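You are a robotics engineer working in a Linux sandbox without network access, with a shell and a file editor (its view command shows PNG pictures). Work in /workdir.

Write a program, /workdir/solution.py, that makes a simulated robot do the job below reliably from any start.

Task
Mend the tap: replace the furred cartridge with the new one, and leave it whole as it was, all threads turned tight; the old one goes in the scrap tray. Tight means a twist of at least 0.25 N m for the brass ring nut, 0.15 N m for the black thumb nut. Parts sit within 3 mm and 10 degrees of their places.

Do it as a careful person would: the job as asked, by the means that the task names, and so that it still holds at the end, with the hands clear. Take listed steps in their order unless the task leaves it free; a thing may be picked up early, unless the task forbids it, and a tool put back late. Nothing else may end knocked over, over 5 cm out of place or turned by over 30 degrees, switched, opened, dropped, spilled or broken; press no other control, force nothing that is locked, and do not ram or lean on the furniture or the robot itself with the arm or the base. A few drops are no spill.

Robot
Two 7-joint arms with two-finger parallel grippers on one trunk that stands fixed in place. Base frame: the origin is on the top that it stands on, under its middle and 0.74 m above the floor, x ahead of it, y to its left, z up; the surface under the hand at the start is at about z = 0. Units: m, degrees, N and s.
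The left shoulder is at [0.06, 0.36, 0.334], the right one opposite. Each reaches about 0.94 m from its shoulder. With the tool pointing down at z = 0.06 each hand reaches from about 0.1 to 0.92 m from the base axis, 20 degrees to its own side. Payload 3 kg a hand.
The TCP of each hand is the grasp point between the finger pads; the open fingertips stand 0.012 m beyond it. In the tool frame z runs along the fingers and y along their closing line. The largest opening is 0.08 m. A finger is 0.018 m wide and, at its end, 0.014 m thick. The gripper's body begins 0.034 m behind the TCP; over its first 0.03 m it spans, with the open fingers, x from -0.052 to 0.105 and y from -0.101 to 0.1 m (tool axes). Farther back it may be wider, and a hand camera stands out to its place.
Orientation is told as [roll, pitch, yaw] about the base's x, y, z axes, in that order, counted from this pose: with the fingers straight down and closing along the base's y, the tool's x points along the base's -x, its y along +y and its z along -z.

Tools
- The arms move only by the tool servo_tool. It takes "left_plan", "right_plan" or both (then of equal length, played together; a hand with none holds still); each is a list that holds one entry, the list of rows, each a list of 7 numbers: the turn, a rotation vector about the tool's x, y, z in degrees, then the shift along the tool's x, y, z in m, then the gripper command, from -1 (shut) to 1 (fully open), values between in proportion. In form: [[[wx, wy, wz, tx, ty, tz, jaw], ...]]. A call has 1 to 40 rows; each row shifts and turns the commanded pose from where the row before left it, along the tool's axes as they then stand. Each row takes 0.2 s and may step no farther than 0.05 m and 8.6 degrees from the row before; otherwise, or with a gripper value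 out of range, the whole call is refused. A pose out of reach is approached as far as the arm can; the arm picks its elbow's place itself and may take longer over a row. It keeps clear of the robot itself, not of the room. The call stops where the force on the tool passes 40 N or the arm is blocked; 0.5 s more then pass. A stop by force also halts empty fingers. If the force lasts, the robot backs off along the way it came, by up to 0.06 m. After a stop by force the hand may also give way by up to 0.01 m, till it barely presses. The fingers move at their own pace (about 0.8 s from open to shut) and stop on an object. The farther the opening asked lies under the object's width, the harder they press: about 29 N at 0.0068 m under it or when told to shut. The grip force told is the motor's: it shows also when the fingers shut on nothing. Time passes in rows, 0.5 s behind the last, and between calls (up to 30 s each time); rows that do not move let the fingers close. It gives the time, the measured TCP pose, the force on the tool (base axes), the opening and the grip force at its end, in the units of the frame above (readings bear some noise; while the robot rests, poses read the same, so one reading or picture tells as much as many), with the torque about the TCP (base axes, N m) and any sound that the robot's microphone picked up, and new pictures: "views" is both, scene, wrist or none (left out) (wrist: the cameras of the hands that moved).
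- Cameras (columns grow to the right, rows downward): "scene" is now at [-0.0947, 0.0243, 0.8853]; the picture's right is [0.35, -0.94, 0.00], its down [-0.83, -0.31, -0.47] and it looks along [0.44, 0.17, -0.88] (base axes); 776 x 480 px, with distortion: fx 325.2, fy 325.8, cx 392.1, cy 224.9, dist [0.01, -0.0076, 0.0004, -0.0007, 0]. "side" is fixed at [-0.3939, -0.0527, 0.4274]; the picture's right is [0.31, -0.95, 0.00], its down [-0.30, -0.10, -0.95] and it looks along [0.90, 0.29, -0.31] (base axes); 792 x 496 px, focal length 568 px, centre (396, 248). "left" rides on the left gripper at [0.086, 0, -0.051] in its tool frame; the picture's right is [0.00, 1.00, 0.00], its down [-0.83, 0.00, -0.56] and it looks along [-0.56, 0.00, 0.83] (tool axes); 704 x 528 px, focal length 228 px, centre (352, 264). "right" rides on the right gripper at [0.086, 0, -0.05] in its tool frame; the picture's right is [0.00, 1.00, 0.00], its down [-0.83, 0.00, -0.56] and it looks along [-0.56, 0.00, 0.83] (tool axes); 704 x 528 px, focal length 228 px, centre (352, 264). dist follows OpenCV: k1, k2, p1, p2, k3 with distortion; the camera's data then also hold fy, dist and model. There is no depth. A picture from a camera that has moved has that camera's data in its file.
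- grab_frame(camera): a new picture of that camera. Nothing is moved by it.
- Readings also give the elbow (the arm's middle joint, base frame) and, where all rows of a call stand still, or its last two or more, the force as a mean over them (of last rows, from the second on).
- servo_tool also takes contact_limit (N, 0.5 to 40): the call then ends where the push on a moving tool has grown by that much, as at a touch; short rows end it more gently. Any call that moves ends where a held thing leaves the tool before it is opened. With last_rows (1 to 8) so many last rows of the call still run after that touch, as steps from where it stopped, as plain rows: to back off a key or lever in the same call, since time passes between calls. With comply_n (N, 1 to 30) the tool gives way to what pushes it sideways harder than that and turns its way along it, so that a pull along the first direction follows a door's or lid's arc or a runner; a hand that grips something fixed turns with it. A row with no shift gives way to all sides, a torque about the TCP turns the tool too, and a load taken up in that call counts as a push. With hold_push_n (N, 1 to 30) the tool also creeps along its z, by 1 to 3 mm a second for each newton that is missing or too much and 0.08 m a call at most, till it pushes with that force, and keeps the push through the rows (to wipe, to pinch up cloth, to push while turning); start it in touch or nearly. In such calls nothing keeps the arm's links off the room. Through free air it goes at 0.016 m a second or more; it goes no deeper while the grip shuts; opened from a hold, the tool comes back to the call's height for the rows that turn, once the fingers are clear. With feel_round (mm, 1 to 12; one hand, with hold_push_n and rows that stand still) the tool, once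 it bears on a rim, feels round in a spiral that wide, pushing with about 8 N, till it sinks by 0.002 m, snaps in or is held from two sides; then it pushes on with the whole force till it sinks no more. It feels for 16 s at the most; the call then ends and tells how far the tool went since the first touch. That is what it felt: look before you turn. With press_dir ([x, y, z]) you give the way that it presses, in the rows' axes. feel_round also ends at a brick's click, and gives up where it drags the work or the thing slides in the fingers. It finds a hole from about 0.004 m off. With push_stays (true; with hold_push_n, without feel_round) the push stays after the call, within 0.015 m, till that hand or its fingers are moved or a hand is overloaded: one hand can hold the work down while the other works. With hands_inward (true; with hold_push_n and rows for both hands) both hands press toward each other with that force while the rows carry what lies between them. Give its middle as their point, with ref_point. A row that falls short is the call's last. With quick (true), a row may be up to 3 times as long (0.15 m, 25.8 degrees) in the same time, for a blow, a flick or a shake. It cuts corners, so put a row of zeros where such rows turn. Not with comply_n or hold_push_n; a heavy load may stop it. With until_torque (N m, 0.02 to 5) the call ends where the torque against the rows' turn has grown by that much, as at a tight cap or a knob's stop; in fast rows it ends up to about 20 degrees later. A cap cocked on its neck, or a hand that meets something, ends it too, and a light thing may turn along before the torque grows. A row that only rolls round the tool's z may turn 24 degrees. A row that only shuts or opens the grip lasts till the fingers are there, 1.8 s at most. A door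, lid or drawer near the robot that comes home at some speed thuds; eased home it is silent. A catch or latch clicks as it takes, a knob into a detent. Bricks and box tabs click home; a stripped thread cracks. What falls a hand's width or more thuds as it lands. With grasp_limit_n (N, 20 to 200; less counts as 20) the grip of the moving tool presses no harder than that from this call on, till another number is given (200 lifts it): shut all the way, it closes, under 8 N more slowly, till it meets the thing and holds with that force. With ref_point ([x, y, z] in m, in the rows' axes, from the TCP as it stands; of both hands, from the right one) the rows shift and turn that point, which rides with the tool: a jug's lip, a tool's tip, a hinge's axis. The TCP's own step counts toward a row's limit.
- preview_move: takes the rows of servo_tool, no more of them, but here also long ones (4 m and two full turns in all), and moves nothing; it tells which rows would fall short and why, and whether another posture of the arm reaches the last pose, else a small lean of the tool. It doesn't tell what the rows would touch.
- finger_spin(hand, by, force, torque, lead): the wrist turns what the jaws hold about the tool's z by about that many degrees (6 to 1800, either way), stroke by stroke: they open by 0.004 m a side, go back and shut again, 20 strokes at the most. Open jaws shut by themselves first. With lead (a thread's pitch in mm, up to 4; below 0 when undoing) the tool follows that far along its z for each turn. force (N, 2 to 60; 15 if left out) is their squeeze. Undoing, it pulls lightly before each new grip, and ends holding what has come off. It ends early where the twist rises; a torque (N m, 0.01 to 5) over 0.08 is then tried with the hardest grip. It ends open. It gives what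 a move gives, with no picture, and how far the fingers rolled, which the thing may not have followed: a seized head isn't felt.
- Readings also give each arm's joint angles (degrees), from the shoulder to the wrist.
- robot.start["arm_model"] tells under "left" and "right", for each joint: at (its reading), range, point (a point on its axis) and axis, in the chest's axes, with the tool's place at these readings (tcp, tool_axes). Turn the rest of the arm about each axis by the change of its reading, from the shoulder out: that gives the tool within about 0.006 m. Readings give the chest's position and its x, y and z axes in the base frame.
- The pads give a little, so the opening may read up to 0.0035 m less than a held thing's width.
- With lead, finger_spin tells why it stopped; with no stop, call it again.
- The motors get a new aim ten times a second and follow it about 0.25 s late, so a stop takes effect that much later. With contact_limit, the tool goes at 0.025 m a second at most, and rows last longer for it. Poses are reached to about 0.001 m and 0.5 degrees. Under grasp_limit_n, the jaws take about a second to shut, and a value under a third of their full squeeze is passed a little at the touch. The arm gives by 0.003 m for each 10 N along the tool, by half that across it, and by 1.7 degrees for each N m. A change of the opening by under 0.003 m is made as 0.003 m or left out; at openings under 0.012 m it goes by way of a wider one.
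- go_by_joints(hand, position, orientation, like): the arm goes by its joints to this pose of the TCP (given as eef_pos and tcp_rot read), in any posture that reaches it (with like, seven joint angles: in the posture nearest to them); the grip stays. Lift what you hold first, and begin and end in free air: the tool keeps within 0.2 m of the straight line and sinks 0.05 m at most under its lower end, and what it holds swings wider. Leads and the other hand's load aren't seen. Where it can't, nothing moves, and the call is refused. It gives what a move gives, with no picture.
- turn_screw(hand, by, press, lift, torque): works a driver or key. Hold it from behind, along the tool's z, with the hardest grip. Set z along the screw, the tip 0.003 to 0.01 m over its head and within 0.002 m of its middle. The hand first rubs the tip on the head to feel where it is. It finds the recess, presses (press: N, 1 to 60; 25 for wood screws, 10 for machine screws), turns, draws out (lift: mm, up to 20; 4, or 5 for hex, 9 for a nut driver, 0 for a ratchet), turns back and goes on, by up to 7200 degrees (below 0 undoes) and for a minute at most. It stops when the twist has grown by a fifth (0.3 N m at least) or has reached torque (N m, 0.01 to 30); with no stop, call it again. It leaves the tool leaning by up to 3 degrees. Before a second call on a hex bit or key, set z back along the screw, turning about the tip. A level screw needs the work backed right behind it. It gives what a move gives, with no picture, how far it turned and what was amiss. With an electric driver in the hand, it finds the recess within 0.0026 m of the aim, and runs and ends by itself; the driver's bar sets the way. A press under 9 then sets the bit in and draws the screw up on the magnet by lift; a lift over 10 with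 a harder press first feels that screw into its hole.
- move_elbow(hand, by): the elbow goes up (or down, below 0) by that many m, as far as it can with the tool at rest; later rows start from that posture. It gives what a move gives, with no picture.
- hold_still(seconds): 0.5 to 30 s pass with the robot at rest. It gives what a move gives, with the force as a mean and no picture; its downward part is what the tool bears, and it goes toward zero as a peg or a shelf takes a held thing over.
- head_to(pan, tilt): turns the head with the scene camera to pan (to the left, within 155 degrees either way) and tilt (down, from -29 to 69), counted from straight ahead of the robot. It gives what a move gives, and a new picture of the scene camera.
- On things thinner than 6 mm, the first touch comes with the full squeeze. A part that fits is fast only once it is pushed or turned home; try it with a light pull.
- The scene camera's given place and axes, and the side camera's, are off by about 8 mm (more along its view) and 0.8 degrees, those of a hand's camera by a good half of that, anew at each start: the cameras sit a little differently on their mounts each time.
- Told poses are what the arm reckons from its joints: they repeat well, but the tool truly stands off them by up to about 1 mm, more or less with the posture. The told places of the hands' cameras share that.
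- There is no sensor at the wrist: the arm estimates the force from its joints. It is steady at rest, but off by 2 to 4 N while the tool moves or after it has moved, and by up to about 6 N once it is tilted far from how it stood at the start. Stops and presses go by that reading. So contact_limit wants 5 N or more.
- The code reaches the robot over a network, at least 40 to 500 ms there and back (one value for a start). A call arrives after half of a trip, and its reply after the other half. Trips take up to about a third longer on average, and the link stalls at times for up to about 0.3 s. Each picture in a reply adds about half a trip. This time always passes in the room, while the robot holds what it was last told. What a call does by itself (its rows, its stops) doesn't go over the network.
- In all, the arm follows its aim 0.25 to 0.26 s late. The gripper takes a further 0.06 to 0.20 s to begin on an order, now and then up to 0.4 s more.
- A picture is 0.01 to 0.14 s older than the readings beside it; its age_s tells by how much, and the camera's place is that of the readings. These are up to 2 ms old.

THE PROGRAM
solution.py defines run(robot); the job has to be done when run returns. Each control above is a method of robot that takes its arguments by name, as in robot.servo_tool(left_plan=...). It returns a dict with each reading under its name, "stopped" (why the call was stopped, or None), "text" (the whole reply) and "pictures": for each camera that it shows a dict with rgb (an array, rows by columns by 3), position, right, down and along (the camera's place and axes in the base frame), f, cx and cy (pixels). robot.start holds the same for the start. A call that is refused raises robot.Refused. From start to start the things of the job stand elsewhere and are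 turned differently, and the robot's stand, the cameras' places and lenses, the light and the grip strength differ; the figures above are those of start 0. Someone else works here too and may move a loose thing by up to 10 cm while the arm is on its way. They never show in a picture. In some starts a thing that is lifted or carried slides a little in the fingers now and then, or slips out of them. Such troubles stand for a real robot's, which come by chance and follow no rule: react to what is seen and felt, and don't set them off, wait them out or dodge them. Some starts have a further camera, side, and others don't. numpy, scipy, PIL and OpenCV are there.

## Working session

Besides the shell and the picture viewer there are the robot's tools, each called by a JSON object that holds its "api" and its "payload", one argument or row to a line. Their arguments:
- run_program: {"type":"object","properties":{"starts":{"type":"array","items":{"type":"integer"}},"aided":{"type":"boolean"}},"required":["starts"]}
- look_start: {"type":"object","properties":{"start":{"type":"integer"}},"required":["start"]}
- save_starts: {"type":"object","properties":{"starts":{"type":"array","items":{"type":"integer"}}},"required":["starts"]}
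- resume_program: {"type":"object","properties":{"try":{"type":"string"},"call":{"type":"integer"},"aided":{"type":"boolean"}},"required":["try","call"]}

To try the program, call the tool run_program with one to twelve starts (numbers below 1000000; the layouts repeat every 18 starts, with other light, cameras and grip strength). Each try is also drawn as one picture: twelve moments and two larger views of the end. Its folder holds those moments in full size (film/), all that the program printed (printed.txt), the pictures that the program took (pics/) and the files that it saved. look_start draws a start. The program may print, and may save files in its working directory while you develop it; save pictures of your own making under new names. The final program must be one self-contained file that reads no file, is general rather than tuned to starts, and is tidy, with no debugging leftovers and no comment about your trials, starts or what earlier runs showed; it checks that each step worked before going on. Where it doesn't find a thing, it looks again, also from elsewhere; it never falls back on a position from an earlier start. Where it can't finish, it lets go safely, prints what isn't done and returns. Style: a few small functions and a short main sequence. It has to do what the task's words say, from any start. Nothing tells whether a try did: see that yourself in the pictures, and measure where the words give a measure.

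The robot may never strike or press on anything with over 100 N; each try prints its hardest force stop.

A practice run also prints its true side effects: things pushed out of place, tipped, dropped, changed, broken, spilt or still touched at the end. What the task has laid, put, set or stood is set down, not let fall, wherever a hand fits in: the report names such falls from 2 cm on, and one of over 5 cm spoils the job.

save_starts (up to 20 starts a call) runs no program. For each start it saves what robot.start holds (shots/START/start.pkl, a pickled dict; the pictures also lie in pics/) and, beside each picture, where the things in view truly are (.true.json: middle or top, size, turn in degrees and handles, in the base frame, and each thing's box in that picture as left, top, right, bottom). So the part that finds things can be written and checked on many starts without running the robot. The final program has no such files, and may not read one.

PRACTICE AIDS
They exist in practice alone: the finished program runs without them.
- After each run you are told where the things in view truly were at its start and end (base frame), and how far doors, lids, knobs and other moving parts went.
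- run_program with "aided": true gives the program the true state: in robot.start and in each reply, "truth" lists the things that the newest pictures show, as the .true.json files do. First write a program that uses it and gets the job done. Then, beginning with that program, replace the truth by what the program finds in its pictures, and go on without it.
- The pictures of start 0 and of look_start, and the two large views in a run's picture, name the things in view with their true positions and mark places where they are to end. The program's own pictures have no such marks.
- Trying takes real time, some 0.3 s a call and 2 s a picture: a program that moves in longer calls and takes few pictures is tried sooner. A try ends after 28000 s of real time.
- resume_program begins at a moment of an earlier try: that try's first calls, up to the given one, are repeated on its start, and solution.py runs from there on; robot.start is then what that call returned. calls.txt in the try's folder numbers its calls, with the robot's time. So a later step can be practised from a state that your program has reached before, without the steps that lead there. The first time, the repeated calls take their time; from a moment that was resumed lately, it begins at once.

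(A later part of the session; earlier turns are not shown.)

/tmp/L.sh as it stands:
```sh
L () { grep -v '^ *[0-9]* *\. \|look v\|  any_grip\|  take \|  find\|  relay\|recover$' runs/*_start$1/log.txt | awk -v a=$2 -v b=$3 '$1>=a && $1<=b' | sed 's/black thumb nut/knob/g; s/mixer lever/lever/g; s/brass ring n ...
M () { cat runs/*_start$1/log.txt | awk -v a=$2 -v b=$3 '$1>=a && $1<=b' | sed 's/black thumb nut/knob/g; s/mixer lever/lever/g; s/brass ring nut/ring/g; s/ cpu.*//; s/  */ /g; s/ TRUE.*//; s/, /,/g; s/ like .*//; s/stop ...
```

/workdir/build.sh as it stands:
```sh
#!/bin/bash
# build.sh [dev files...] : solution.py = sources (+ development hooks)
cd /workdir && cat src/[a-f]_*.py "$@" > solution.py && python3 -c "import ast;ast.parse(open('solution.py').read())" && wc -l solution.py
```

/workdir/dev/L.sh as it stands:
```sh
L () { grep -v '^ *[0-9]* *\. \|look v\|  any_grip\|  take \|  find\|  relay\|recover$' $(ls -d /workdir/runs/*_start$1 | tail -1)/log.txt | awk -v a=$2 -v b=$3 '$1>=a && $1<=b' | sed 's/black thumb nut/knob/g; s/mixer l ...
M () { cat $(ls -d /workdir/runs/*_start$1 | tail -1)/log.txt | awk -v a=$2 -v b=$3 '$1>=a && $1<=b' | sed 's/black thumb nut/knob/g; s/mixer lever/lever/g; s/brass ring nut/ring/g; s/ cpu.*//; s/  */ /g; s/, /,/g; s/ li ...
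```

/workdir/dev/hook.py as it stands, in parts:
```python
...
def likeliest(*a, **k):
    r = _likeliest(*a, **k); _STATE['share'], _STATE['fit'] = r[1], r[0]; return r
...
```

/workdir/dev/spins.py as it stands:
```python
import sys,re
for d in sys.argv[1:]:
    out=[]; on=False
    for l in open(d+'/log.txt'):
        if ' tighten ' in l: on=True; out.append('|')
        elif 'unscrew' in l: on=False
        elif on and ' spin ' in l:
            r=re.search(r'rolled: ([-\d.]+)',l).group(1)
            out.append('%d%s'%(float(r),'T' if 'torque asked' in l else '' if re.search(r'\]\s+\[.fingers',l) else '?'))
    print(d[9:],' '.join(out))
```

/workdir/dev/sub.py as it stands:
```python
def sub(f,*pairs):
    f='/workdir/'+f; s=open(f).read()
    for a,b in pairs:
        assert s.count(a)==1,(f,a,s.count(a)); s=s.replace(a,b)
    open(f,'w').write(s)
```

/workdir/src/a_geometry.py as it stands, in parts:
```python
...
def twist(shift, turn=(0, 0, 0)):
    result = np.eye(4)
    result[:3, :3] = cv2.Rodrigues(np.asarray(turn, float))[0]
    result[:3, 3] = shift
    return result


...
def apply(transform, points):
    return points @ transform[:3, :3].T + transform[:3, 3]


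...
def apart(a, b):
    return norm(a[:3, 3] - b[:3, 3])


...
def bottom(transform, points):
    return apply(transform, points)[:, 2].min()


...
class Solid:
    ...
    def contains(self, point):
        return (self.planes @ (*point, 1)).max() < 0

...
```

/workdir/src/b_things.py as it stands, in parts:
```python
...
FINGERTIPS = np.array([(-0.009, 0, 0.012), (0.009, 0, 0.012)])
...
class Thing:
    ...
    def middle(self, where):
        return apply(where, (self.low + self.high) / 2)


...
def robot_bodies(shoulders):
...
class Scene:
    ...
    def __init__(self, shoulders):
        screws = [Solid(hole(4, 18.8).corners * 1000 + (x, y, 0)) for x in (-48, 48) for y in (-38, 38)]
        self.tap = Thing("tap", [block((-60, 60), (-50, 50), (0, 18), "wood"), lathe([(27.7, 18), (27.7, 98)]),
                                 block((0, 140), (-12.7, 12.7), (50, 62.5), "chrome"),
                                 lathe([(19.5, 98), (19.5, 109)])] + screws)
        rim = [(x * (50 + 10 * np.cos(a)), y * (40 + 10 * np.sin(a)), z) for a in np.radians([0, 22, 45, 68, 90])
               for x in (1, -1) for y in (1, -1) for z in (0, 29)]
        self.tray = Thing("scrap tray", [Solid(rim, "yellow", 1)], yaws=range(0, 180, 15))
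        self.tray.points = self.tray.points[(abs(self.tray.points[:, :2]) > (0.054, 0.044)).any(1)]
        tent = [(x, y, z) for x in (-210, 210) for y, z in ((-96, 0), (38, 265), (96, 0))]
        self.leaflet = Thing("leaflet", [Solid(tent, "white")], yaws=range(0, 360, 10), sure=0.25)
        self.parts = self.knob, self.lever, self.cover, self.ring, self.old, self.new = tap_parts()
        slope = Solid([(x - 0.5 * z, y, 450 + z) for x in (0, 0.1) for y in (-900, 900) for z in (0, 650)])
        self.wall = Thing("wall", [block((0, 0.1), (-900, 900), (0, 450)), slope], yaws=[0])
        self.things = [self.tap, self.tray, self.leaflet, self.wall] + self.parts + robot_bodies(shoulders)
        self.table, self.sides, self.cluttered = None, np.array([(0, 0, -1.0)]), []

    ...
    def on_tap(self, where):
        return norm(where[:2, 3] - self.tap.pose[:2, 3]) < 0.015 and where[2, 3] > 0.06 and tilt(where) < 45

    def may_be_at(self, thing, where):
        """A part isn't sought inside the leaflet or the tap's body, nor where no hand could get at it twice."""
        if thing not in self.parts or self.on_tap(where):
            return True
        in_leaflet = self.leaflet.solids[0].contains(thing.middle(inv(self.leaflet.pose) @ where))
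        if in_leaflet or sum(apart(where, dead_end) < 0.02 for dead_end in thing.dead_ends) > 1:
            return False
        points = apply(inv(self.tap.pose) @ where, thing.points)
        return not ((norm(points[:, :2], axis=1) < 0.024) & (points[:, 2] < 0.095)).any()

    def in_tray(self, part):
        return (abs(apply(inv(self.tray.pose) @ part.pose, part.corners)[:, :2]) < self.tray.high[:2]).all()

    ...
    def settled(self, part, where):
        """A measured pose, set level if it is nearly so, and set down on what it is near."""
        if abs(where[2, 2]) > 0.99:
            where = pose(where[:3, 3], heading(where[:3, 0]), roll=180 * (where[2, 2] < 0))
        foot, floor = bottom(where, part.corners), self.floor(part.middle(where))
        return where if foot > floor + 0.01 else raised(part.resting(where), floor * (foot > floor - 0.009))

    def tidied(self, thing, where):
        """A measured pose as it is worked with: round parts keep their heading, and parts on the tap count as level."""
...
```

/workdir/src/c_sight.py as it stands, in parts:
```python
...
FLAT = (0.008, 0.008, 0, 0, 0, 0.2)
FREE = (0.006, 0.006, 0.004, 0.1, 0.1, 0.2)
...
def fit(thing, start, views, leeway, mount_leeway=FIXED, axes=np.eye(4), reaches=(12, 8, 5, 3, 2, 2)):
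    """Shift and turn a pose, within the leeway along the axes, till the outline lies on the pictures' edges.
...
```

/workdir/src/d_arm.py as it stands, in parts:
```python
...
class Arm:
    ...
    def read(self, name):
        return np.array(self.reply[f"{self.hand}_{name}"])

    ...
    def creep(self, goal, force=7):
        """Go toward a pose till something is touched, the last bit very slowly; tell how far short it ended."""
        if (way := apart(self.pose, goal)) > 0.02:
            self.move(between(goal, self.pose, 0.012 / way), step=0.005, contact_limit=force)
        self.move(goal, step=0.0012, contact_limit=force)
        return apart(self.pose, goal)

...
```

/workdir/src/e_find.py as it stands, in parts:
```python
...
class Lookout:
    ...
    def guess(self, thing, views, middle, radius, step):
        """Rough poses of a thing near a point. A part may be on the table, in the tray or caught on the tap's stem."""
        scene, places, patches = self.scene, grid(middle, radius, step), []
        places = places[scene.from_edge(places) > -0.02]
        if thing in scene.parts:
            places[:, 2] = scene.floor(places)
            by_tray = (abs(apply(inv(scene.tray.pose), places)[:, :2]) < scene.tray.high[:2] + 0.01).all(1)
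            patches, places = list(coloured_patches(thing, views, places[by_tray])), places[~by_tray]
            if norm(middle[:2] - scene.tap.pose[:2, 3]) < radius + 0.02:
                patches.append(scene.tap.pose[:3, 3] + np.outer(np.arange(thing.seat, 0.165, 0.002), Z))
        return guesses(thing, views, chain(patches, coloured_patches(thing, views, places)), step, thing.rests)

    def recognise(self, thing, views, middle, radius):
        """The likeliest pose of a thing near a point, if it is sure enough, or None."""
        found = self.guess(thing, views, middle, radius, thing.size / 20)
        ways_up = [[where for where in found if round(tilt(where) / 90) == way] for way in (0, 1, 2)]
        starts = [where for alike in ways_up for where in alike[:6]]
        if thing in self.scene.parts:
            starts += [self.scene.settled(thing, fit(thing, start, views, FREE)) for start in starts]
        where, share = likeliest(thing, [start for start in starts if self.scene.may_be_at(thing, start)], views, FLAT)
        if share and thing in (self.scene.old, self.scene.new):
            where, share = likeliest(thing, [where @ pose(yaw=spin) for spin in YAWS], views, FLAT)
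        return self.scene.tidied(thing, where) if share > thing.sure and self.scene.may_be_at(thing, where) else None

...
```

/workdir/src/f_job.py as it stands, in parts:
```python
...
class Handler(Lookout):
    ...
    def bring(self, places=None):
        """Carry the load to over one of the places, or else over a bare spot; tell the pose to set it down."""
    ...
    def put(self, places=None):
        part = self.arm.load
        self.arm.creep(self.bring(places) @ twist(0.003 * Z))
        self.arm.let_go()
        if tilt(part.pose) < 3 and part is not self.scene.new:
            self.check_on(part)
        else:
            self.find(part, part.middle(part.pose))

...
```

```bash
cd /workdir; python3 - <<'E'
exec(open('/workdir/dev/sub.py').read())
s=open('src/b_things.py').read()
a=s.index('    def may_be_at'); b=s.index('    def in_tray')
s=s[:a]+'''    def may_be_at(self, thing, where):
        """A part isn't sought inside the larger things, nor at a place that has twice been a dead end."""
        if thing not in self.parts or self.on_tap(where):
            return True
        points = apply(inv(self.tap.pose) @ where, thing.points)
        in_tap = ((norm(points[:, :2], axis=1) < 0.024) & (points[:, 2] < 0.095)).any()
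        in_other = any(solid.contains(thing.middle(inv(other.pose) @ where))
                       for other in [self.leaflet] + self.bodies for solid in other.solids)
        return not in_tap and not in_other and sum(apart(where, place) < 0.02 for place in thing.dead_ends) < 2

'''+s[b:]
open('src/b_things.py','w').write(s)
sub('src/b_things.py',
('''        self.things = [self.tap, self.tray, self.leaflet, self.wall] + self.parts + robot_bodies(shoulders)
''','''        self.bodies = robot_bodies(shoulders)
        self.things = [self.tap, self.tray, self.leaflet, self.wall] + self.parts + self.bodies
'''))
sub('src/e_find.py',
('''        found = self.guess(thing, views, middle, radius, thing.size / 20)
''','''        scene, found = self.scene, self.guess(thing, views, middle, radius, thing.size / 20)
'''),
('''        if thing in self.scene.parts:
            starts += [self.scene.settled(thing, fit(thing, start, views, FREE)) for start in starts]
        where, share = likeliest(thing, [start for start in starts if self.scene.may_be_at(thing, start)], views, FLAT)
        if share and thing in (self.scene.old, self.scene.new):
''','''        if thing in scene.parts:
            starts += [scene.settled(thing, fit(thing, start, views, FREE)) for start in starts]
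        where, share = likeliest(thing, [start for start in starts if scene.may_be_at(thing, start)], views, FLAT)
        if share and thing in (scene.old, scene.new):
'''),
('return self.scene.tidied(thing, where) if share > thing.sure and self.scene.may_be_at(thing, where) else None','return scene.tidied(thing, where) if share > thing.sure and scene.may_be_at(thing, where) else None'))
E
./build.sh dev/hook.py;  awk 'length>120{print FILENAME":"FNR}' src/*.py; pgrep -f sim.py; timeout 400 python3 dev/sim.py 400 400 0.25 0.15
```

```text
1575 solution.py
400 OK t 708 cpu 87 events 3
```

{"api": "run_program", "payload": {
  "starts": [182,183,184,185,186,187,188,189,190,191,192,193]
}}

```text
start 182: the program ran to its end; ended at 1160 s after 397 calls; force stops 0; side effects: none; picture: runs/041_start182/film.png
truly, at the start (base frame, m): cartridge middle [0.474, 0.271, 0.04], turned 94.0 degrees; mixer lever middle [0.353, 0.226, 0.139], turned -135.0 degrees; chrome cover middle [0.375, 0.247, 0.112], turned -135.0 degrees; black thumb nut middle [0.375, 0.247, 0.158], turned -135.0 degrees; mixer scrap top [0.184, 0.071, 0.004], turned -135.0 degrees; leaflet middle [0.607, -0.009, 0.133], turned -132.0 degrees
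truly, at the end (base frame, m): cartridge middle [0.374, 0.248, 0.117], turned -135.0 degrees; mixer lever middle [0.353, 0.225, 0.139], turned -135.0 degrees; chrome cover middle [0.375, 0.247, 0.112], turned -134.0 degrees; black thumb nut middle [0.375, 0.247, 0.158], turned -47.0 degrees; furred cartridge middle [0.183, 0.072, 0.044], turned 180.0 degrees; mixer scrap top [0.184, 0.071, 0.004], turned -135.0 degrees; scrap tray middle [0.184, 0.071, 0.015], turned -135.0 degrees; leaflet middle [0.607, -0.009, 0.133], turned -132.0 degrees
466 Trying again: the brass ring nut slipped.
873 Trying again: the chrome cover turned in the fingers.
1154 The tap is mended.

start 183: the program ran to its end; ended at 1022 s after 343 calls; force stops 1, the hardest at 40 N; side effects: none; picture: runs/041_start183/film.png
truly, at the start (base frame, m): cartridge middle [0.423, -0.129, 0.04], turned -19.0 degrees; mixer lever middle [0.34, -0.212, 0.139], turned -45.0 degrees; chrome cover middle [0.318, -0.191, 0.112], turned -45.0 degrees; black thumb nut middle [0.318, -0.191, 0.158], turned -45.0 degrees; mixer scrap top [0.495, -0.382, 0.004], turned -45.0 degrees; leaflet middle [0.632, -0.051, 0.133], turned -52.0 degrees; scrap tray middle [0.495, -0.382, 0.015], turned -45.0 degrees
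truly, at the end (base frame, m): cartridge middle [0.317, -0.192, 0.117], turned -45.0 degrees; mixer lever middle [0.34, -0.213, 0.139], turned -45.0 degrees; chrome cover middle [0.318, -0.191, 0.112], turned -48.0 degrees; black thumb nut middle [0.318, -0.191, 0.158], turned 20.0 degrees; furred cartridge middle [0.496, -0.38, 0.044], turned -72.0 degrees; mixer scrap top [0.495, -0.382, 0.004], turned -45.0 degrees; scrap tray middle [0.495, -0.382, 0.015], turned -45.0 degrees; leaflet middle [0.632, -0.051, 0.133], turned -52.0 degrees
743 Trying again: the chrome cover slipped.
1016 The tap is mended.

start 184: the program ran to its end; ended at 950 s after 316 calls; force stops 0; side effects: none; picture: runs/041_start184/film.png
truly, at the start (base frame, m): cartridge middle [0.353, 0.143, 0.04], turned 32.0 degrees; mixer lever middle [0.353, 0.226, 0.139], turned -135.0 degrees; chrome cover middle [0.375, 0.247, 0.112], turned -135.0 degrees; black thumb nut middle [0.375, 0.247, 0.158], turned -135.0 degrees; mixer scrap top [0.184, 0.071, 0.004], turned -135.0 degrees; leaflet middle [0.616, 0.125, 0.133], turned -128.0 degrees
truly, at the end (base frame, m): cartridge middle [0.374, 0.248, 0.117], turned -135.0 degrees; mixer lever middle [0.353, 0.226, 0.139], turned -135.0 degrees; chrome cover middle [0.375, 0.247, 0.112], turned -138.0 degrees; black thumb nut middle [0.375, 0.247, 0.158], turned -42.0 degrees; furred cartridge middle [0.184, 0.071, 0.044], turned -180.0 degrees; mixer scrap top [0.184, 0.071, 0.004], turned -135.0 degrees; leaflet middle [0.616, 0.125, 0.133], turned -128.0 degrees; scrap tray middle [0.184, 0.071, 0.015], turned -135.0 degrees
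945 The tap is mended.

start 185: the program ran to its end; ended at 1290 s after 420 calls; force stops 0; side effects: none; picture: runs/041_start185/film.png
truly, at the start (base frame, m): cartridge middle [0.202, 0.253, 0.04], turned -47.0 degrees; mixer lever middle [0.353, 0.226, 0.139], turned -135.0 degrees; chrome cover middle [0.375, 0.247, 0.112], turned -135.0 degrees; black thumb nut middle [0.375, 0.247, 0.158], turned -135.0 degrees; mixer scrap top [0.184, 0.071, 0.004], turned -135.0 degrees; leaflet middle [0.637, 0.13, 0.133], turned -148.0 degrees
truly, at the end (base frame, m): cartridge middle [0.374, 0.248, 0.117], turned -135.0 degrees; mixer lever middle [0.353, 0.225, 0.139], turned -135.0 degrees; chrome cover middle [0.375, 0.247, 0.112], turned -135.0 degrees; black thumb nut middle [0.375, 0.247, 0.158], turned -170.0 degrees; furred cartridge middle [0.184, 0.07, 0.044], turned -180.0 degrees; mixer scrap top [0.184, 0.071, 0.004], turned -135.0 degrees; leaflet middle [0.637, 0.13, 0.133], turned -148.0 degrees; scrap tray middle [0.184, 0.071, 0.015], turned -135.0 degrees
258 Trying again: the black thumb nut slipped.
712 Trying again: the new cartridge slipped.
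1282 The tap is mended.

start 186: the program ran to its end; ended at 952 s after 310 calls; force stops 0; side effects: none; picture: runs/041_start186/film.png
truly, at the start (base frame, m): cartridge middle [0.166, -0.071, 0.04], turned 124.0 degrees; mixer lever middle [0.34, -0.212, 0.139], turned -45.0 degrees; chrome cover middle [0.318, -0.191, 0.112], turned -45.0 degrees; black thumb nut middle [0.318, -0.191, 0.158], turned -45.0 degrees; mixer scrap top [0.495, -0.382, 0.004], turned -45.0 degrees; leaflet middle [0.582, -0.022, 0.133], turned -26.0 degrees; scrap tray middle [0.495, -0.382, 0.015], turned -45.0 degrees
truly, at the end (base frame, m): cartridge middle [0.317, -0.192, 0.117], turned -46.0 degrees; mixer lever middle [0.34, -0.213, 0.139], turned -46.0 degrees; chrome cover middle [0.318, -0.191, 0.112], turned -45.0 degrees; black thumb nut middle [0.318, -0.191, 0.158], turned 52.0 degrees; furred cartridge middle [0.496, -0.382, 0.044], turned -90.0 degrees; mixer scrap top [0.495, -0.382, 0.004], turned -45.0 degrees; leaflet middle [0.582, -0.022, 0.133], turned -26.0 degrees; scrap tray middle [0.495, -0.382, 0.015], turned -45.0 degrees
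946 The tap is mended.

start 187: the program ran to its end; ended at 1317 s after 470 calls; force stops 0; side effects: none; picture: runs/041_start187/film.png
truly, at the start (base frame, m): cartridge middle [0.304, 0.49, 0.04], turned 7.0 degrees; mixer lever middle [0.353, 0.226, 0.139], turned -135.0 degrees; chrome cover middle [0.375, 0.247, 0.112], turned -135.0 degrees; black thumb nut middle [0.375, 0.247, 0.158], turned -135.0 degrees; mixer scrap top [0.184, 0.071, 0.004], turned -135.0 degrees; leaflet middle [0.558, 0.044, 0.133], turned -153.0 degrees
truly, at the end (base frame, m): cartridge middle [0.374, 0.248, 0.117], turned -136.0 degrees; mixer lever middle [0.353, 0.226, 0.139], turned -136.0 degrees; chrome cover middle [0.375, 0.247, 0.112], turned -135.0 degrees; black thumb nut middle [0.375, 0.247, 0.158], turned -43.0 degrees; furred cartridge middle [0.184, 0.071, 0.044], turned -180.0 degrees; mixer scrap top [0.184, 0.071, 0.004], turned -135.0 degrees; leaflet middle [0.558, 0.044, 0.133], turned -153.0 degrees; scrap tray middle [0.184, 0.071, 0.015], turned -135.0 degrees
584 Trying again: the new cartridge slipped.
906 Trying again: the mixer lever slipped.
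1004 Trying again: the mixer lever slipped.
1311 The tap is mended.

start 188: the program ran to its end; ended at 934 s after 326 calls; force stops 0; side effects: none; picture: runs/041_start188/film.png
truly, at the start (base frame, m): cartridge middle [0.265, -0.092, 0.04], turned 12.0 degrees; mixer lever middle [0.34, -0.212, 0.139], turned -45.0 degrees; chrome cover middle [0.318, -0.191, 0.112], turned -45.0 degrees; black thumb nut middle [0.318, -0.191, 0.158], turned -45.0 degrees; mixer scrap top [0.495, -0.382, 0.004], turned -45.0 degrees; leaflet middle [0.581, -0.022, 0.133], turned -30.0 degrees; scrap tray middle [0.495, -0.382, 0.015], turned -45.0 degrees
truly, at the end (base frame, m): cartridge middle [0.317, -0.192, 0.117], turned -45.0 degrees; mixer lever middle [0.34, -0.213, 0.139], turned -45.0 degrees; chrome cover middle [0.318, -0.191, 0.112], turned -45.0 degrees; black thumb nut middle [0.318, -0.191, 0.158], turned 72.0 degrees; furred cartridge middle [0.495, -0.382, 0.044], turned -72.0 degrees; mixer scrap top [0.495, -0.382, 0.004], turned -45.0 degrees; leaflet middle [0.581, -0.022, 0.133], turned -30.0 degrees; scrap tray middle [0.495, -0.382, 0.015], turned -45.0 degrees
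928 The tap is mended.

start 189: the program ran to its end; ended at 999 s after 319 calls; force stops 0; side effects: none; picture: runs/041_start189/film.png
truly, at the start (base frame, m): cartridge middle [0.47, 0.339, 0.04], turned 40.0 degrees; mixer lever middle [0.353, 0.226, 0.139], turned -135.0 degrees; chrome cover middle [0.375, 0.247, 0.112], turned -135.0 degrees; black thumb nut middle [0.375, 0.247, 0.158], turned -135.0 degrees; mixer scrap top [0.184, 0.071, 0.004], turned -135.0 degrees; leaflet middle [0.494, -0.022, 0.133], turned -128.0 degrees
truly, at the end (base frame, m): cartridge middle [0.374, 0.248, 0.117], turned -135.0 degrees; mixer lever middle [0.353, 0.225, 0.139], turned -135.0 degrees; chrome cover middle [0.375, 0.247, 0.112], turned -134.0 degrees; black thumb nut middle [0.375, 0.247, 0.158], turned -66.0 degrees; furred cartridge middle [0.184, 0.071, 0.044], turned 180.0 degrees; mixer scrap top [0.184, 0.071, 0.004], turned -135.0 degrees; leaflet middle [0.494, -0.022, 0.133], turned -128.0 degrees; scrap tray middle [0.184, 0.071, 0.015], turned -135.0 degrees
470 Trying again: the brass ring nut slipped.
992 The tap is mended.

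start 190: the program ran to its end; ended at 968 s after 318 calls; force stops 0; side effects: none; picture: runs/041_start190/film.png
truly, at the start (base frame, m): cartridge middle [0.22, -0.266, 0.04], turned -53.0 degrees; mixer lever middle [0.34, -0.212, 0.139], turned -45.0 degrees; chrome cover middle [0.318, -0.191, 0.112], turned -45.0 degrees; black thumb nut middle [0.318, -0.191, 0.158], turned -45.0 degrees; mixer scrap top [0.495, -0.382, 0.004], turned -45.0 degrees; leaflet middle [0.592, -0.084, 0.133], turned -27.0 degrees; scrap tray middle [0.495, -0.382, 0.015], turned -45.0 degrees
truly, at the end (base frame, m): cartridge middle [0.317, -0.192, 0.117], turned -45.0 degrees; mixer lever middle [0.34, -0.213, 0.139], turned -46.0 degrees; chrome cover middle [0.318, -0.191, 0.112], turned -45.0 degrees; black thumb nut middle [0.318, -0.191, 0.158], turned 35.0 degrees; furred cartridge middle [0.496, -0.382, 0.044], turned -90.0 degrees; mixer scrap top [0.495, -0.382, 0.004], turned -45.0 degrees; leaflet middle [0.592, -0.084, 0.133], turned -27.0 degrees; scrap tray middle [0.495, -0.382, 0.015], turned -45.0 degrees
962 The tap is mended.

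start 191: the program ran to its end; ended at 1064 s after 378 calls; force stops 0; side effects: none; picture: runs/041_start191/film.png
truly, at the start (base frame, m): cartridge middle [0.511, 0.407, 0.04], turned 29.0 degrees; mixer lever middle [0.353, 0.226, 0.139], turned -135.0 degrees; chrome cover middle [0.375, 0.247, 0.112], turned -135.0 degrees; black thumb nut middle [0.375, 0.247, 0.158], turned -135.0 degrees; mixer scrap top [0.184, 0.071, 0.004], turned -135.0 degrees; leaflet middle [0.606, 0.057, 0.133], turned -140.0 degrees
truly, at the end (base frame, m): cartridge middle [0.374, 0.248, 0.117], turned -135.0 degrees; mixer lever middle [0.353, 0.225, 0.139], turned -135.0 degrees; chrome cover middle [0.375, 0.247, 0.112], turned -135.0 degrees; black thumb nut middle [0.375, 0.247, 0.158], turned -23.0 degrees; furred cartridge middle [0.185, 0.07, 0.044], turned -180.0 degrees; mixer scrap top [0.184, 0.071, 0.004], turned -135.0 degrees; leaflet middle [0.606, 0.057, 0.133], turned -140.0 degrees; scrap tray middle [0.184, 0.071, 0.015], turned -135.0 degrees
489 Trying again: the new cartridge slipped.
546 Trying again: the new cartridge slipped.
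828 Trying again: the mixer lever slipped.
1058 The tap is mended.

start 192: the program ran to its end; ended at 1035 s after 333 calls; force stops 0; side effects: none; picture: runs/041_start192/film.png
truly, at the start (base frame, m): cartridge middle [0.433, 0.15, 0.04], turned -156.0 degrees; mixer lever middle [0.353, 0.226, 0.139], turned -135.0 degrees; chrome cover middle [0.375, 0.247, 0.112], turned -135.0 degrees; black thumb nut middle [0.375, 0.247, 0.158], turned -135.0 degrees; mixer scrap top [0.184, 0.071, 0.004], turned -135.0 degrees; leaflet middle [0.676, 0.07, 0.133], turned -136.0 degrees
truly, at the end (base frame, m): cartridge middle [0.374, 0.248, 0.117], turned -135.0 degrees; mixer lever middle [0.353, 0.225, 0.139], turned -135.0 degrees; chrome cover middle [0.375, 0.247, 0.112], turned -135.0 degrees; black thumb nut middle [0.375, 0.247, 0.158], turned 30.0 degrees; furred cartridge middle [0.185, 0.07, 0.044], turned 180.0 degrees; mixer scrap top [0.184, 0.071, 0.004], turned -135.0 degrees; scrap tray middle [0.184, 0.071, 0.015], turned -135.0 degrees; leaflet middle [0.676, 0.07, 0.133], turned -136.0 degrees
1029 The tap is mended.

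start 193: the program ran to its end; ended at 958 s after 348 calls; force stops 0; side effects: none; picture: runs/041_start193/film.png
truly, at the start (base frame, m): cartridge middle [0.084, -0.163, 0.04], turned 69.0 degrees; mixer lever middle [0.34, -0.212, 0.139], turned -45.0 degrees; chrome cover middle [0.318, -0.191, 0.112], turned -45.0 degrees; black thumb nut middle [0.318, -0.191, 0.158], turned -45.0 degrees; mixer scrap top [0.495, -0.382, 0.004], turned -45.0 degrees; leaflet middle [0.566, -0.01, 0.133], turned -61.0 degrees; scrap tray middle [0.495, -0.382, 0.015], turned -45.0 degrees
truly, at the end (base frame, m): cartridge middle [0.317, -0.192, 0.117], turned -44.0 degrees; mixer lever middle [0.34, -0.213, 0.139], turned -45.0 degrees; chrome cover middle [0.318, -0.191, 0.112], turned -45.0 degrees; black thumb nut middle [0.318, -0.191, 0.158], turned 53.0 degrees; furred cartridge middle [0.496, -0.381, 0.044], turned -72.0 degrees; mixer scrap top [0.495, -0.382, 0.004], turned -45.0 degrees; leaflet middle [0.566, -0.01, 0.133], turned -61.0 degrees; scrap tray middle [0.495, -0.382, 0.015], turned -45.0 degrees
953 The tap is mended.
```

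```bash
cd /workdir; python3 dev/spins.py runs/041*; grep -B5 -A4 "passed its" runs/041_start183/log.txt | sed 's/  */ /g' | cut -c1-170; source dev/L.sh; M 182 850 930 150 | grep -v "look v"
```

```text
start182 | 360 360 360 1T 90 | 360 360 360 17T 90
start183 | 360 360 360 2T 90 | 360 360 360 2T 90
start184 | 360 360 318T 0T 90 | 360 360 360 2T 71T
start185 | 360 360 360 2T 90 | 360 360 360 1T 90
start186 | 360 360 360 1T 90 | 360 360 360 2T 90
start187 | 360 360 360 1T 90 | 360 360 360 2T 90
start188 | 360 360 360 2T 90 | 360 360 360 1T 90
start189 | 360 360 319T 1T 90 | 360 360 360 2T 90
start190 | 360 360 360 1T 90 | 360 360 318T 1T 90
start191 | 360 360 360 1T 90 | 360 360 323T 1T 2T
start192 | 360 360 360 2T 90 | 360 360 360 274T 1T 90
start193 | 360 360 360 1T 90 | 360 360 360 2T 90
 268 . r joints (401.1 -506.2 104.0 y-108 t0) gap 37.4 F [-1.6, 1.8, -0.2] q [-18, 0, -5, 161, 0, 18, -95] like [-23, 0, 0, 161, 0, 18, -95] 
 268 look v023
 268 = bare True [392, -534, 0]
 273 . r creep (401.7 -505.7 22.2 y-108 t0) gap 37.4 F [-0.9, 0.3, -0.2] q [-23, 18, 0, 158, 1, 3, -96] 
 276 . r creep (401.8 -505.5 13.4 y-108 t0) gap 37.4 F [-0.6, 0.0, 3.4] q [-23, 20, 0, 158, 1, 2, -96] 
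 277 . r rows (402.3 -505.6 12.4 y-108 t0) gap 50.4 F [-0.3, -0.1, 0.2] q [-23, 21, 0, 157, 1, 2, -96] stopped in row 1 (right hand): the force on the tool passed its lim
 280 . r rows (401.8 -505.1 102.5 y-108 t0) gap 59.4 F [-0.5, 0.5, -0.7] q [-22, 1, -1, 161, 0, 18, -95] 
 280 look v024
 280 = confirm mixer lever@(401.8 -505.0 0.1 y-109 t0) share 0.76 cpu 0.2
 280 take_off chrome cover@(318.3 -191.0 98.0 y-45 t0)
 851 . l rows (374.4 247.3 199.8 y132 t0) gap 77.0 F [1.0,-1.4,0.9] q [15,-25,6,166,3,38,-31] 
 853 . l joints (579.1 448.7 116.0 y162 t0) gap 77.0 F [0.1,-0.5,2.4] q [-9,17,-1,132,1,30,-28] 
 853 = confirm chrome cover@(579.3 448.3 0.1 y-108 t0) share 0.77 
 858 . l creep (579.7 447.7 39.3 y162 t0) gap 77.0 F [0.3,0.0,1.2] q [-9,28,0,130,1,21,-28] 
 861 . l creep (578.1 448.0 26.7 y162 t0) gap 77.0 F [1.3,-1.1,0.4] q [-8,30,-1,130,0,20,-28] 
 862 . l rows (579.2 448.4 26.7 y163 t0) gap 77.0 F [1.1,-0.4,0.2] q [-9,30,0,130,1,20,-28] 
 864 . l rows (579.5 448.6 26.5 y163 t0) gap 54.9 F [0.6,-0.4,1.0] q [-9,30,0,130,1,20,-28] 
 867 . l rows (579.5 448.7 116.6 y163 t0) gap 54.9 F [0.8,-1.5,-0.7] q [-9,17,-1,132,1,31,-28] 
 870 . l rows (579.4 448.6 224.1 y163 t0) gap 54.9 F [0.2,0.0,-0.1] q [-9,5,-1,130,0,46,-27] 
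 872 . l joints (374.8 247.9 224.3 y136 t0) gap 54.7 F [0.1,0.0,1.1] q [19,-29,0,165,0,44,-25] 
 873 . l rows (375.3 248.0 200.4 y136 t0) gap 54.7 F [1.8,-0.3,0.1] q [20,-25,0,166,0,38,-25] 
 873 = grasp [-1.5 0.1 2.5] tilt 4.7 turn 4.7 share 0.69 (375.4 247.9 173.9 y-134 t0) 
 873 !!! Trying again: the chrome cover turned in the fingers.
 873 recover
 875 . l rows (374.8 247.6 235.9 y136 t0) gap 54.7 F [-0.3,-0.9,1.4] q [20,-30,0,164,0,46,-25] 
 875 put
 878 . l joints (589.1 445.9 121.7 y162 t5) gap 54.7 F [0.2,0.2,0.1] q [-8,19,-1,127,-4,39,-24] 
 878 = bare True [580,449,0]
 883 . l creep (581.7 447.5 39.3 y162 t5) gap 54.7 F [1.4,-2.0,-0.3] q [-8,29,-1,127,-4,28,-24] 
 886 . l creep (581.3 447.8 29.0 y162 t5) gap 54.7 F [0.2,-0.4,2.0] q [-8,31,-1,126,-4,28,-24] STOP10 changed by as much as was asked; the 
 887 . l rows (581.3 447.7 29.0 y162 t5) gap 76.7 F [0.0,-0.6,1.6] q [-9,31,-1,126,-4,27,-24] 
 890 . l rows (588.7 445.9 122.8 y162 t5) gap 76.7 F [0.9,-0.8,0.7] q [-9,19,0,127,-3,39,-24] 
 890 = confirm chrome cover@(580.4 448.2 0.1 y-108 t0) share 0.65 
 890 inspect chrome cover@(580.4 448.2 0.1 y-108 t0) [580,448,0]
 894 . l joints (580.4 448.2 120.3 y-90 t0) gap 76.7 F [0.8,-0.7,1.8] q [-9,17,-1,132,0,31,80] 
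 898 . l joints (580.3 448.7 119.6 y145 t0) gap 76.7 F [0.4,-1.9,2.0] q [-11,17,1,132,-1,31,-44] 
 903 . l joints (580.3 448.5 119.8 y20 t0) gap 76.7 F [1.2,0.2,0.4] q [-11,17,1,132,-1,31,-169] 
 903 = recognise chrome cover (581.1 448.3 0.1 y-108 t0) share 0.71 
 903 fit_on chrome cover@(581.1 448.3 0.1 y-108 t0)
 903 take chrome cover@(581.1 448.3 0.1 y-108 t0)
 912 . l rows (580.3 448.4 120.1 y20 t0) gap 76.7 F [1.1,-0.1,0.1] q [-11,17,2,132,-1,31,-169] 
 913 . l joints (580.9 448.4 116.9 y54 t0) gap 76.7 F [0.1,0.0,-0.2] q [-11,17,1,132,-1,31,-135] 
 913 = confirm chrome cover@(581.1 448.5 0.1 y-108 t0) share 0.75 
 918 . l creep (581.1 448.3 37.6 y54 t0) gap 76.7 F [0.9,-1.3,2.1] q [-11,29,1,130,-2,22,-135] 
 920 . l creep (581.0 448.3 26.8 y54 t0) gap 76.7 F [0.6,-0.9,2.0] q [-11,30,1,130,-2,20,-135] 
 922 . l rows (581.0 448.4 26.9 y54 t0) gap 54.9 F [0.5,-0.9,2.1] q [-11,30,1,130,-2,20,-135] 
 925 . l rows (580.5 448.1 117.5 y54 t0) gap 54.9 F [0.3,-1.1,0.3] q [-12,17,2,132,-2,30,-135] 
 928 . l rows (580.8 448.4 224.7 y54 t0) gap 54.9 F [0.6,-0.8,0.2] q [-13,5,3,130,0,45,-136] 
 930 . l joints (374.4 247.8 224.6 y28 t0) gap 54.9 F [0.6,-0.3,-0.1] q [20,-29,-1,165,-1,44,-132] 
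```

```bash
cd /workdir; python3 - <<'E'
exec(open('/workdir/dev/sub.py').read())
sub('src/f_job.py',
('''        part = self.arm.load
        self.arm.creep(self.bring(places) @ twist(0.003 * Z))
''','''        part, goal = self.arm.load, self.bring(places)
        self.arm.creep(goal @ twist(min(0.003, bottom(goal, FINGERTIPS) - 0.001) * Z))
'''))
E
./build.sh dev/hook.py
```

```text
1575 solution.py
```

{"api": "run_program", "payload": {
  "starts": [194,195,196,197,198,199,200,201,202,203,204,205]
}}

```text
start 194: the program ran to its end; ended at 963 s after 341 calls; force stops 0; side effects: none; picture: runs/042_start194/film.png
truly, at the start (base frame, m): cartridge middle [0.446, 0.387, 0.04], turned -95.0 degrees; mixer lever middle [0.353, 0.226, 0.139], turned -135.0 degrees; chrome cover middle [0.375, 0.247, 0.112], turned -135.0 degrees; black thumb nut middle [0.375, 0.247, 0.158], turned -135.0 degrees; mixer scrap top [0.184, 0.071, 0.004], turned -135.0 degrees; leaflet middle [0.581, 0.06, 0.133], turned -123.0 degrees
truly, at the end (base frame, m): cartridge middle [0.374, 0.248, 0.117], turned -135.0 degrees; mixer lever middle [0.353, 0.226, 0.139], turned -135.0 degrees; chrome cover middle [0.375, 0.247, 0.112], turned -135.0 degrees; black thumb nut middle [0.375, 0.247, 0.158], turned -69.0 degrees; furred cartridge middle [0.183, 0.071, 0.044], turned -180.0 degrees; mixer scrap top [0.184, 0.071, 0.004], turned -135.0 degrees; leaflet middle [0.581, 0.06, 0.133], turned -123.0 degrees; scrap tray middle [0.184, 0.071, 0.015], turned -135.0 degrees
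957 The tap is mended.

start 195: the program ran to its end; ended at 957 s after 341 calls; force stops 0; side effects: none; picture: runs/042_start195/film.png
truly, at the start (base frame, m): cartridge middle [0.15, -0.081, 0.04], turned 14.0 degrees; mixer lever middle [0.34, -0.212, 0.139], turned -45.0 degrees; chrome cover middle [0.318, -0.191, 0.112], turned -45.0 degrees; black thumb nut middle [0.318, -0.191, 0.158], turned -45.0 degrees; mixer scrap top [0.495, -0.382, 0.004], turned -45.0 degrees; leaflet middle [0.625, -0.032, 0.133], turned -35.0 degrees; scrap tray middle [0.495, -0.382, 0.015], turned -45.0 degrees
truly, at the end (base frame, m): cartridge middle [0.317, -0.192, 0.117], turned -45.0 degrees; mixer lever middle [0.34, -0.213, 0.139], turned -45.0 degrees; chrome cover middle [0.318, -0.191, 0.112], turned -45.0 degrees; black thumb nut middle [0.318, -0.191, 0.158], turned 56.0 degrees; furred cartridge middle [0.496, -0.382, 0.044], turned -72.0 degrees; mixer scrap top [0.495, -0.382, 0.004], turned -45.0 degrees; scrap tray middle [0.495, -0.382, 0.015], turned -45.0 degrees; leaflet middle [0.625, -0.032, 0.133], turned -35.0 degrees
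951 The tap is mended.

start 196: the program ran to its end; ended at 1135 s after 383 calls; force stops 0; side effects: none; picture: runs/042_start196/film.png
truly, at the start (base frame, m): cartridge middle [0.341, 0.376, 0.04], turned 54.0 degrees; mixer lever middle [0.318, 0.19, 0.139], turned -135.0 degrees; chrome cover middle [0.339, 0.212, 0.112], turned -135.0 degrees; black thumb nut middle [0.339, 0.212, 0.158], turned -135.0 degrees; mixer scrap top [0.148, 0.035, 0.004], turned -135.0 degrees; leaflet middle [0.539, 0.08, 0.133], turned -148.0 degrees
truly, at the end (base frame, m): cartridge middle [0.339, 0.213, 0.117], turned -134.0 degrees; mixer lever middle [0.318, 0.19, 0.139], turned -134.0 degrees; chrome cover middle [0.339, 0.212, 0.112], turned -134.0 degrees; black thumb nut middle [0.339, 0.212, 0.158], turned -40.0 degrees; furred cartridge middle [0.147, 0.034, 0.044], turned 144.0 degrees; mixer scrap top [0.149, 0.035, 0.004], turned -135.0 degrees; leaflet middle [0.539, 0.08, 0.133], turned -148.0 degrees; scrap tray middle [0.149, 0.035, 0.015], turned -135.0 degrees
453 Trying again: the brass ring nut slipped.
605 Trying again: the new cartridge slipped.
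874 Trying again: the fingers met something on the way down.
894 Trying again: the chrome cover is not where it was.
1129 The tap is mended.

start 197: the program ran to its end; ended at 920 s after 313 calls; force stops 0; side effects: none; picture: runs/042_start197/film.png
truly, at the start (base frame, m): cartridge middle [0.559, 0.327, 0.04], turned 173.0 degrees; mixer lever middle [0.318, 0.19, 0.139], turned -135.0 degrees; chrome cover middle [0.339, 0.212, 0.112], turned -135.0 degrees; black thumb nut middle [0.339, 0.212, 0.158], turned -135.0 degrees; mixer scrap top [0.148, 0.035, 0.004], turned -135.0 degrees; leaflet middle [0.592, -0.053, 0.133], turned -134.0 degrees
truly, at the end (base frame, m): cartridge middle [0.339, 0.213, 0.117], turned -135.0 degrees; mixer lever middle [0.318, 0.19, 0.139], turned -135.0 degrees; chrome cover middle [0.339, 0.212, 0.112], turned -135.0 degrees; black thumb nut middle [0.339, 0.212, 0.158], turned -47.0 degrees; furred cartridge middle [0.147, 0.034, 0.044], turned 143.0 degrees; mixer scrap top [0.148, 0.035, 0.004], turned -135.0 degrees; scrap tray middle [0.148, 0.035, 0.015], turned -135.0 degrees; leaflet middle [0.592, -0.053, 0.133], turned -134.0 degrees
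914 The tap is mended.

start 198: the program ran to its end; ended at 939 s after 329 calls; force stops 0; side effects: none; picture: runs/042_start198/film.png
truly, at the start (base frame, m): cartridge middle [0.409, 0.372, 0.04], turned 160.0 degrees; mixer lever middle [0.353, 0.226, 0.139], turned -135.0 degrees; chrome cover middle [0.375, 0.247, 0.112], turned -135.0 degrees; black thumb nut middle [0.375, 0.247, 0.158], turned -135.0 degrees; mixer scrap top [0.184, 0.071, 0.004], turned -135.0 degrees; leaflet middle [0.581, 0.045, 0.133], turned -122.0 degrees
truly, at the end (base frame, m): cartridge middle [0.374, 0.248, 0.117], turned -135.0 degrees; mixer lever middle [0.353, 0.225, 0.139], turned -135.0 degrees; chrome cover middle [0.375, 0.247, 0.112], turned -134.0 degrees; black thumb nut middle [0.375, 0.247, 0.158], turned -53.0 degrees; furred cartridge middle [0.184, 0.069, 0.044], turned 180.0 degrees; mixer scrap top [0.184, 0.071, 0.004], turned -135.0 degrees; leaflet middle [0.581, 0.045, 0.133], turned -122.0 degrees; scrap tray middle [0.184, 0.071, 0.015], turned -135.0 degrees
522 Trying again: the new cartridge is not on its seat.
933 The tap is mended.

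start 199: the program ran to its end; ended at 960 s after 356 calls; force stops 1, the hardest at 40 N; side effects: none; picture: runs/042_start199/film.png
truly, at the start (base frame, m): cartridge middle [0.425, 0.401, 0.04], turned 69.0 degrees; mixer lever middle [0.353, 0.226, 0.139], turned -135.0 degrees; chrome cover middle [0.375, 0.247, 0.112], turned -135.0 degrees; black thumb nut middle [0.375, 0.247, 0.158], turned -135.0 degrees; mixer scrap top [0.184, 0.071, 0.004], turned -135.0 degrees; leaflet middle [0.588, 0.072, 0.133], turned -152.0 degrees
truly, at the end (base frame, m): cartridge middle [0.374, 0.248, 0.117], turned -135.0 degrees; mixer lever middle [0.353, 0.226, 0.139], turned -135.0 degrees; chrome cover middle [0.375, 0.247, 0.112], turned -135.0 degrees; black thumb nut middle [0.375, 0.247, 0.158], turned -69.0 degrees; furred cartridge middle [0.185, 0.07, 0.044], turned -180.0 degrees; mixer scrap top [0.184, 0.071, 0.004], turned -135.0 degrees; leaflet middle [0.588, 0.072, 0.133], turned -152.0 degrees; scrap tray middle [0.184, 0.071, 0.015], turned -135.0 degrees
735 Trying again: the chrome cover is not on its seat.
954 The tap is mended.

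start 200: the program ran to its end; ended at 1007 s after 320 calls; force stops 0; side effects: none; picture: runs/042_start200/film.png
truly, at the start (base frame, m): cartridge middle [0.474, 0.271, 0.04], turned 94.0 degrees; mixer lever middle [0.353, 0.226, 0.139], turned -135.0 degrees; chrome cover middle [0.375, 0.247, 0.112], turned -135.0 degrees; black thumb nut middle [0.375, 0.247, 0.158], turned -135.0 degrees; mixer scrap top [0.184, 0.071, 0.004], turned -135.0 degrees; leaflet middle [0.607, -0.009, 0.133], turned -132.0 degrees
truly, at the end (base frame, m): cartridge middle [0.374, 0.248, 0.117], turned -135.0 degrees; mixer lever middle [0.353, 0.225, 0.139], turned -135.0 degrees; chrome cover middle [0.375, 0.247, 0.112], turned -135.0 degrees; black thumb nut middle [0.375, 0.247, 0.158], turned -48.0 degrees; furred cartridge middle [0.184, 0.071, 0.044], turned 180.0 degrees; mixer scrap top [0.184, 0.071, 0.004], turned -135.0 degrees; scrap tray middle [0.184, 0.071, 0.015], turned -135.0 degrees; leaflet middle [0.607, -0.009, 0.133], turned -132.0 degrees
1000 The tap is mended.

start 201: the program ran to its end; ended at 1027 s after 345 calls; force stops 0; side effects: none; picture: runs/042_start201/film.png
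truly, at the start (base frame, m): cartridge middle [0.423, -0.129, 0.04], turned -19.0 degrees; mixer lever middle [0.34, -0.212, 0.139], turned -45.0 degrees; chrome cover middle [0.318, -0.191, 0.112], turned -45.0 degrees; black thumb nut middle [0.318, -0.191, 0.158], turned -45.0 degrees; mixer scrap top [0.495, -0.382, 0.004], turned -45.0 degrees; leaflet middle [0.632, -0.051, 0.133], turned -52.0 degrees; scrap tray middle [0.495, -0.382, 0.015], turned -45.0 degrees
truly, at the end (base frame, m): cartridge middle [0.317, -0.192, 0.117], turned -45.0 degrees; mixer lever middle [0.34, -0.213, 0.139], turned -45.0 degrees; chrome cover middle [0.318, -0.191, 0.112], turned -104.0 degrees; black thumb nut middle [0.318, -0.191, 0.158], turned 37.0 degrees; mixer scrap top [0.495, -0.382, 0.004], turned -45.0 degrees; scrap tray middle [0.495, -0.382, 0.015], turned -45.0 degrees; leaflet middle [0.632, -0.051, 0.133], turned -52.0 degrees
285 Trying again: the chrome cover slipped.
348 Trying again: the chrome cover slipped.
1021 The tap is mended.

start 202: the program ran to its end; ended at 973 s after 345 calls; force stops 0; side effects: none; picture: runs/042_start202/film.png
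truly, at the start (base frame, m): cartridge middle [0.353, 0.143, 0.04], turned 32.0 degrees; mixer lever middle [0.353, 0.226, 0.139], turned -135.0 degrees; chrome cover middle [0.375, 0.247, 0.112], turned -135.0 degrees; black thumb nut middle [0.375, 0.247, 0.158], turned -135.0 degrees; mixer scrap top [0.184, 0.071, 0.004], turned -135.0 degrees; leaflet middle [0.616, 0.125, 0.133], turned -128.0 degrees
truly, at the end (base frame, m): cartridge middle [0.374, 0.248, 0.117], turned -135.0 degrees; mixer lever middle [0.353, 0.226, 0.139], turned -135.0 degrees; chrome cover middle [0.375, 0.247, 0.112], turned -134.0 degrees; black thumb nut middle [0.375, 0.247, 0.158], turned -46.0 degrees; furred cartridge middle [0.184, 0.069, 0.044], turned -180.0 degrees; mixer scrap top [0.184, 0.071, 0.004], turned -135.0 degrees; leaflet middle [0.616, 0.125, 0.133], turned -128.0 degrees; scrap tray middle [0.184, 0.071, 0.015], turned -135.0 degrees
548 Trying again: the brass ring nut slipped.
968 The tap is mended.

start 203: the program ran to its end; ended at 1062 s after 331 calls; force stops 0; side effects: none; picture: runs/042_start203/film.png
truly, at the start (base frame, m): cartridge middle [0.202, 0.253, 0.04], turned -47.0 degrees; mixer lever middle [0.353, 0.226, 0.139], turned -135.0 degrees; chrome cover middle [0.375, 0.247, 0.112], turned -135.0 degrees; black thumb nut middle [0.375, 0.247, 0.158], turned -135.0 degrees; mixer scrap top [0.184, 0.071, 0.004], turned -135.0 degrees; leaflet middle [0.637, 0.13, 0.133], turned -148.0 degrees
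truly, at the end (base frame, m): cartridge middle [0.374, 0.248, 0.117], turned -136.0 degrees; mixer lever middle [0.353, 0.226, 0.139], turned -136.0 degrees; chrome cover middle [0.375, 0.247, 0.112], turned -135.0 degrees; black thumb nut middle [0.375, 0.247, 0.158], turned -31.0 degrees; furred cartridge middle [0.184, 0.07, 0.044], turned 180.0 degrees; mixer scrap top [0.184, 0.071, 0.004], turned -135.0 degrees; leaflet middle [0.637, 0.13, 0.133], turned -148.0 degrees; scrap tray middle [0.184, 0.071, 0.015], turned -135.0 degrees
1055 The tap is mended.

start 204: the program ran to its end; ended at 924 s after 321 calls; force stops 0; side effects: none; picture: runs/042_start204/film.png
truly, at the start (base frame, m): cartridge middle [0.166, -0.071, 0.04], turned 124.0 degrees; mixer lever middle [0.34, -0.212, 0.139], turned -45.0 degrees; chrome cover middle [0.318, -0.191, 0.112], turned -45.0 degrees; black thumb nut middle [0.318, -0.191, 0.158], turned -45.0 degrees; mixer scrap top [0.495, -0.382, 0.004], turned -45.0 degrees; leaflet middle [0.582, -0.022, 0.133], turned -26.0 degrees; scrap tray middle [0.495, -0.382, 0.015], turned -45.0 degrees
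truly, at the end (base frame, m): cartridge middle [0.317, -0.192, 0.117], turned -46.0 degrees; mixer lever middle [0.34, -0.213, 0.139], turned -46.0 degrees; chrome cover middle [0.318, -0.191, 0.112], turned -45.0 degrees; black thumb nut middle [0.318, -0.191, 0.158], turned 71.0 degrees; furred cartridge middle [0.495, -0.38, 0.044], turned -90.0 degrees; mixer scrap top [0.495, -0.382, 0.004], turned -45.0 degrees; leaflet middle [0.582, -0.022, 0.133], turned -26.0 degrees; scrap tray middle [0.495, -0.382, 0.015], turned -45.0 degrees
918 The tap is mended.

start 205: the program ran to its end; ended at 959 s after 339 calls; force stops 0; side effects: none; picture: runs/042_start205/film.png
truly, at the start (base frame, m): cartridge middle [0.304, 0.49, 0.04], turned 7.0 degrees; mixer lever middle [0.353, 0.226, 0.139], turned -135.0 degrees; chrome cover middle [0.375, 0.247, 0.112], turned -135.0 degrees; black thumb nut middle [0.375, 0.247, 0.158], turned -135.0 degrees; mixer scrap top [0.184, 0.071, 0.004], turned -135.0 degrees; leaflet middle [0.558, 0.044, 0.133], turned -153.0 degrees; scrap tray middle [0.184, 0.071, 0.015], turned -135.0 degrees
truly, at the end (base frame, m): cartridge middle [0.374, 0.248, 0.117], turned -135.0 degrees; mixer lever middle [0.353, 0.226, 0.139], turned -135.0 degrees; chrome cover middle [0.375, 0.247, 0.112], turned -135.0 degrees; black thumb nut middle [0.375, 0.247, 0.158], turned -46.0 degrees; furred cartridge middle [0.185, 0.07, 0.044], turned 180.0 degrees; mixer scrap top [0.184, 0.071, 0.004], turned -135.0 degrees; leaflet middle [0.558, 0.044, 0.133], turned -153.0 degrees; scrap tray middle [0.184, 0.071, 0.015], turned -135.0 degrees
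953 The tap is mended.
```

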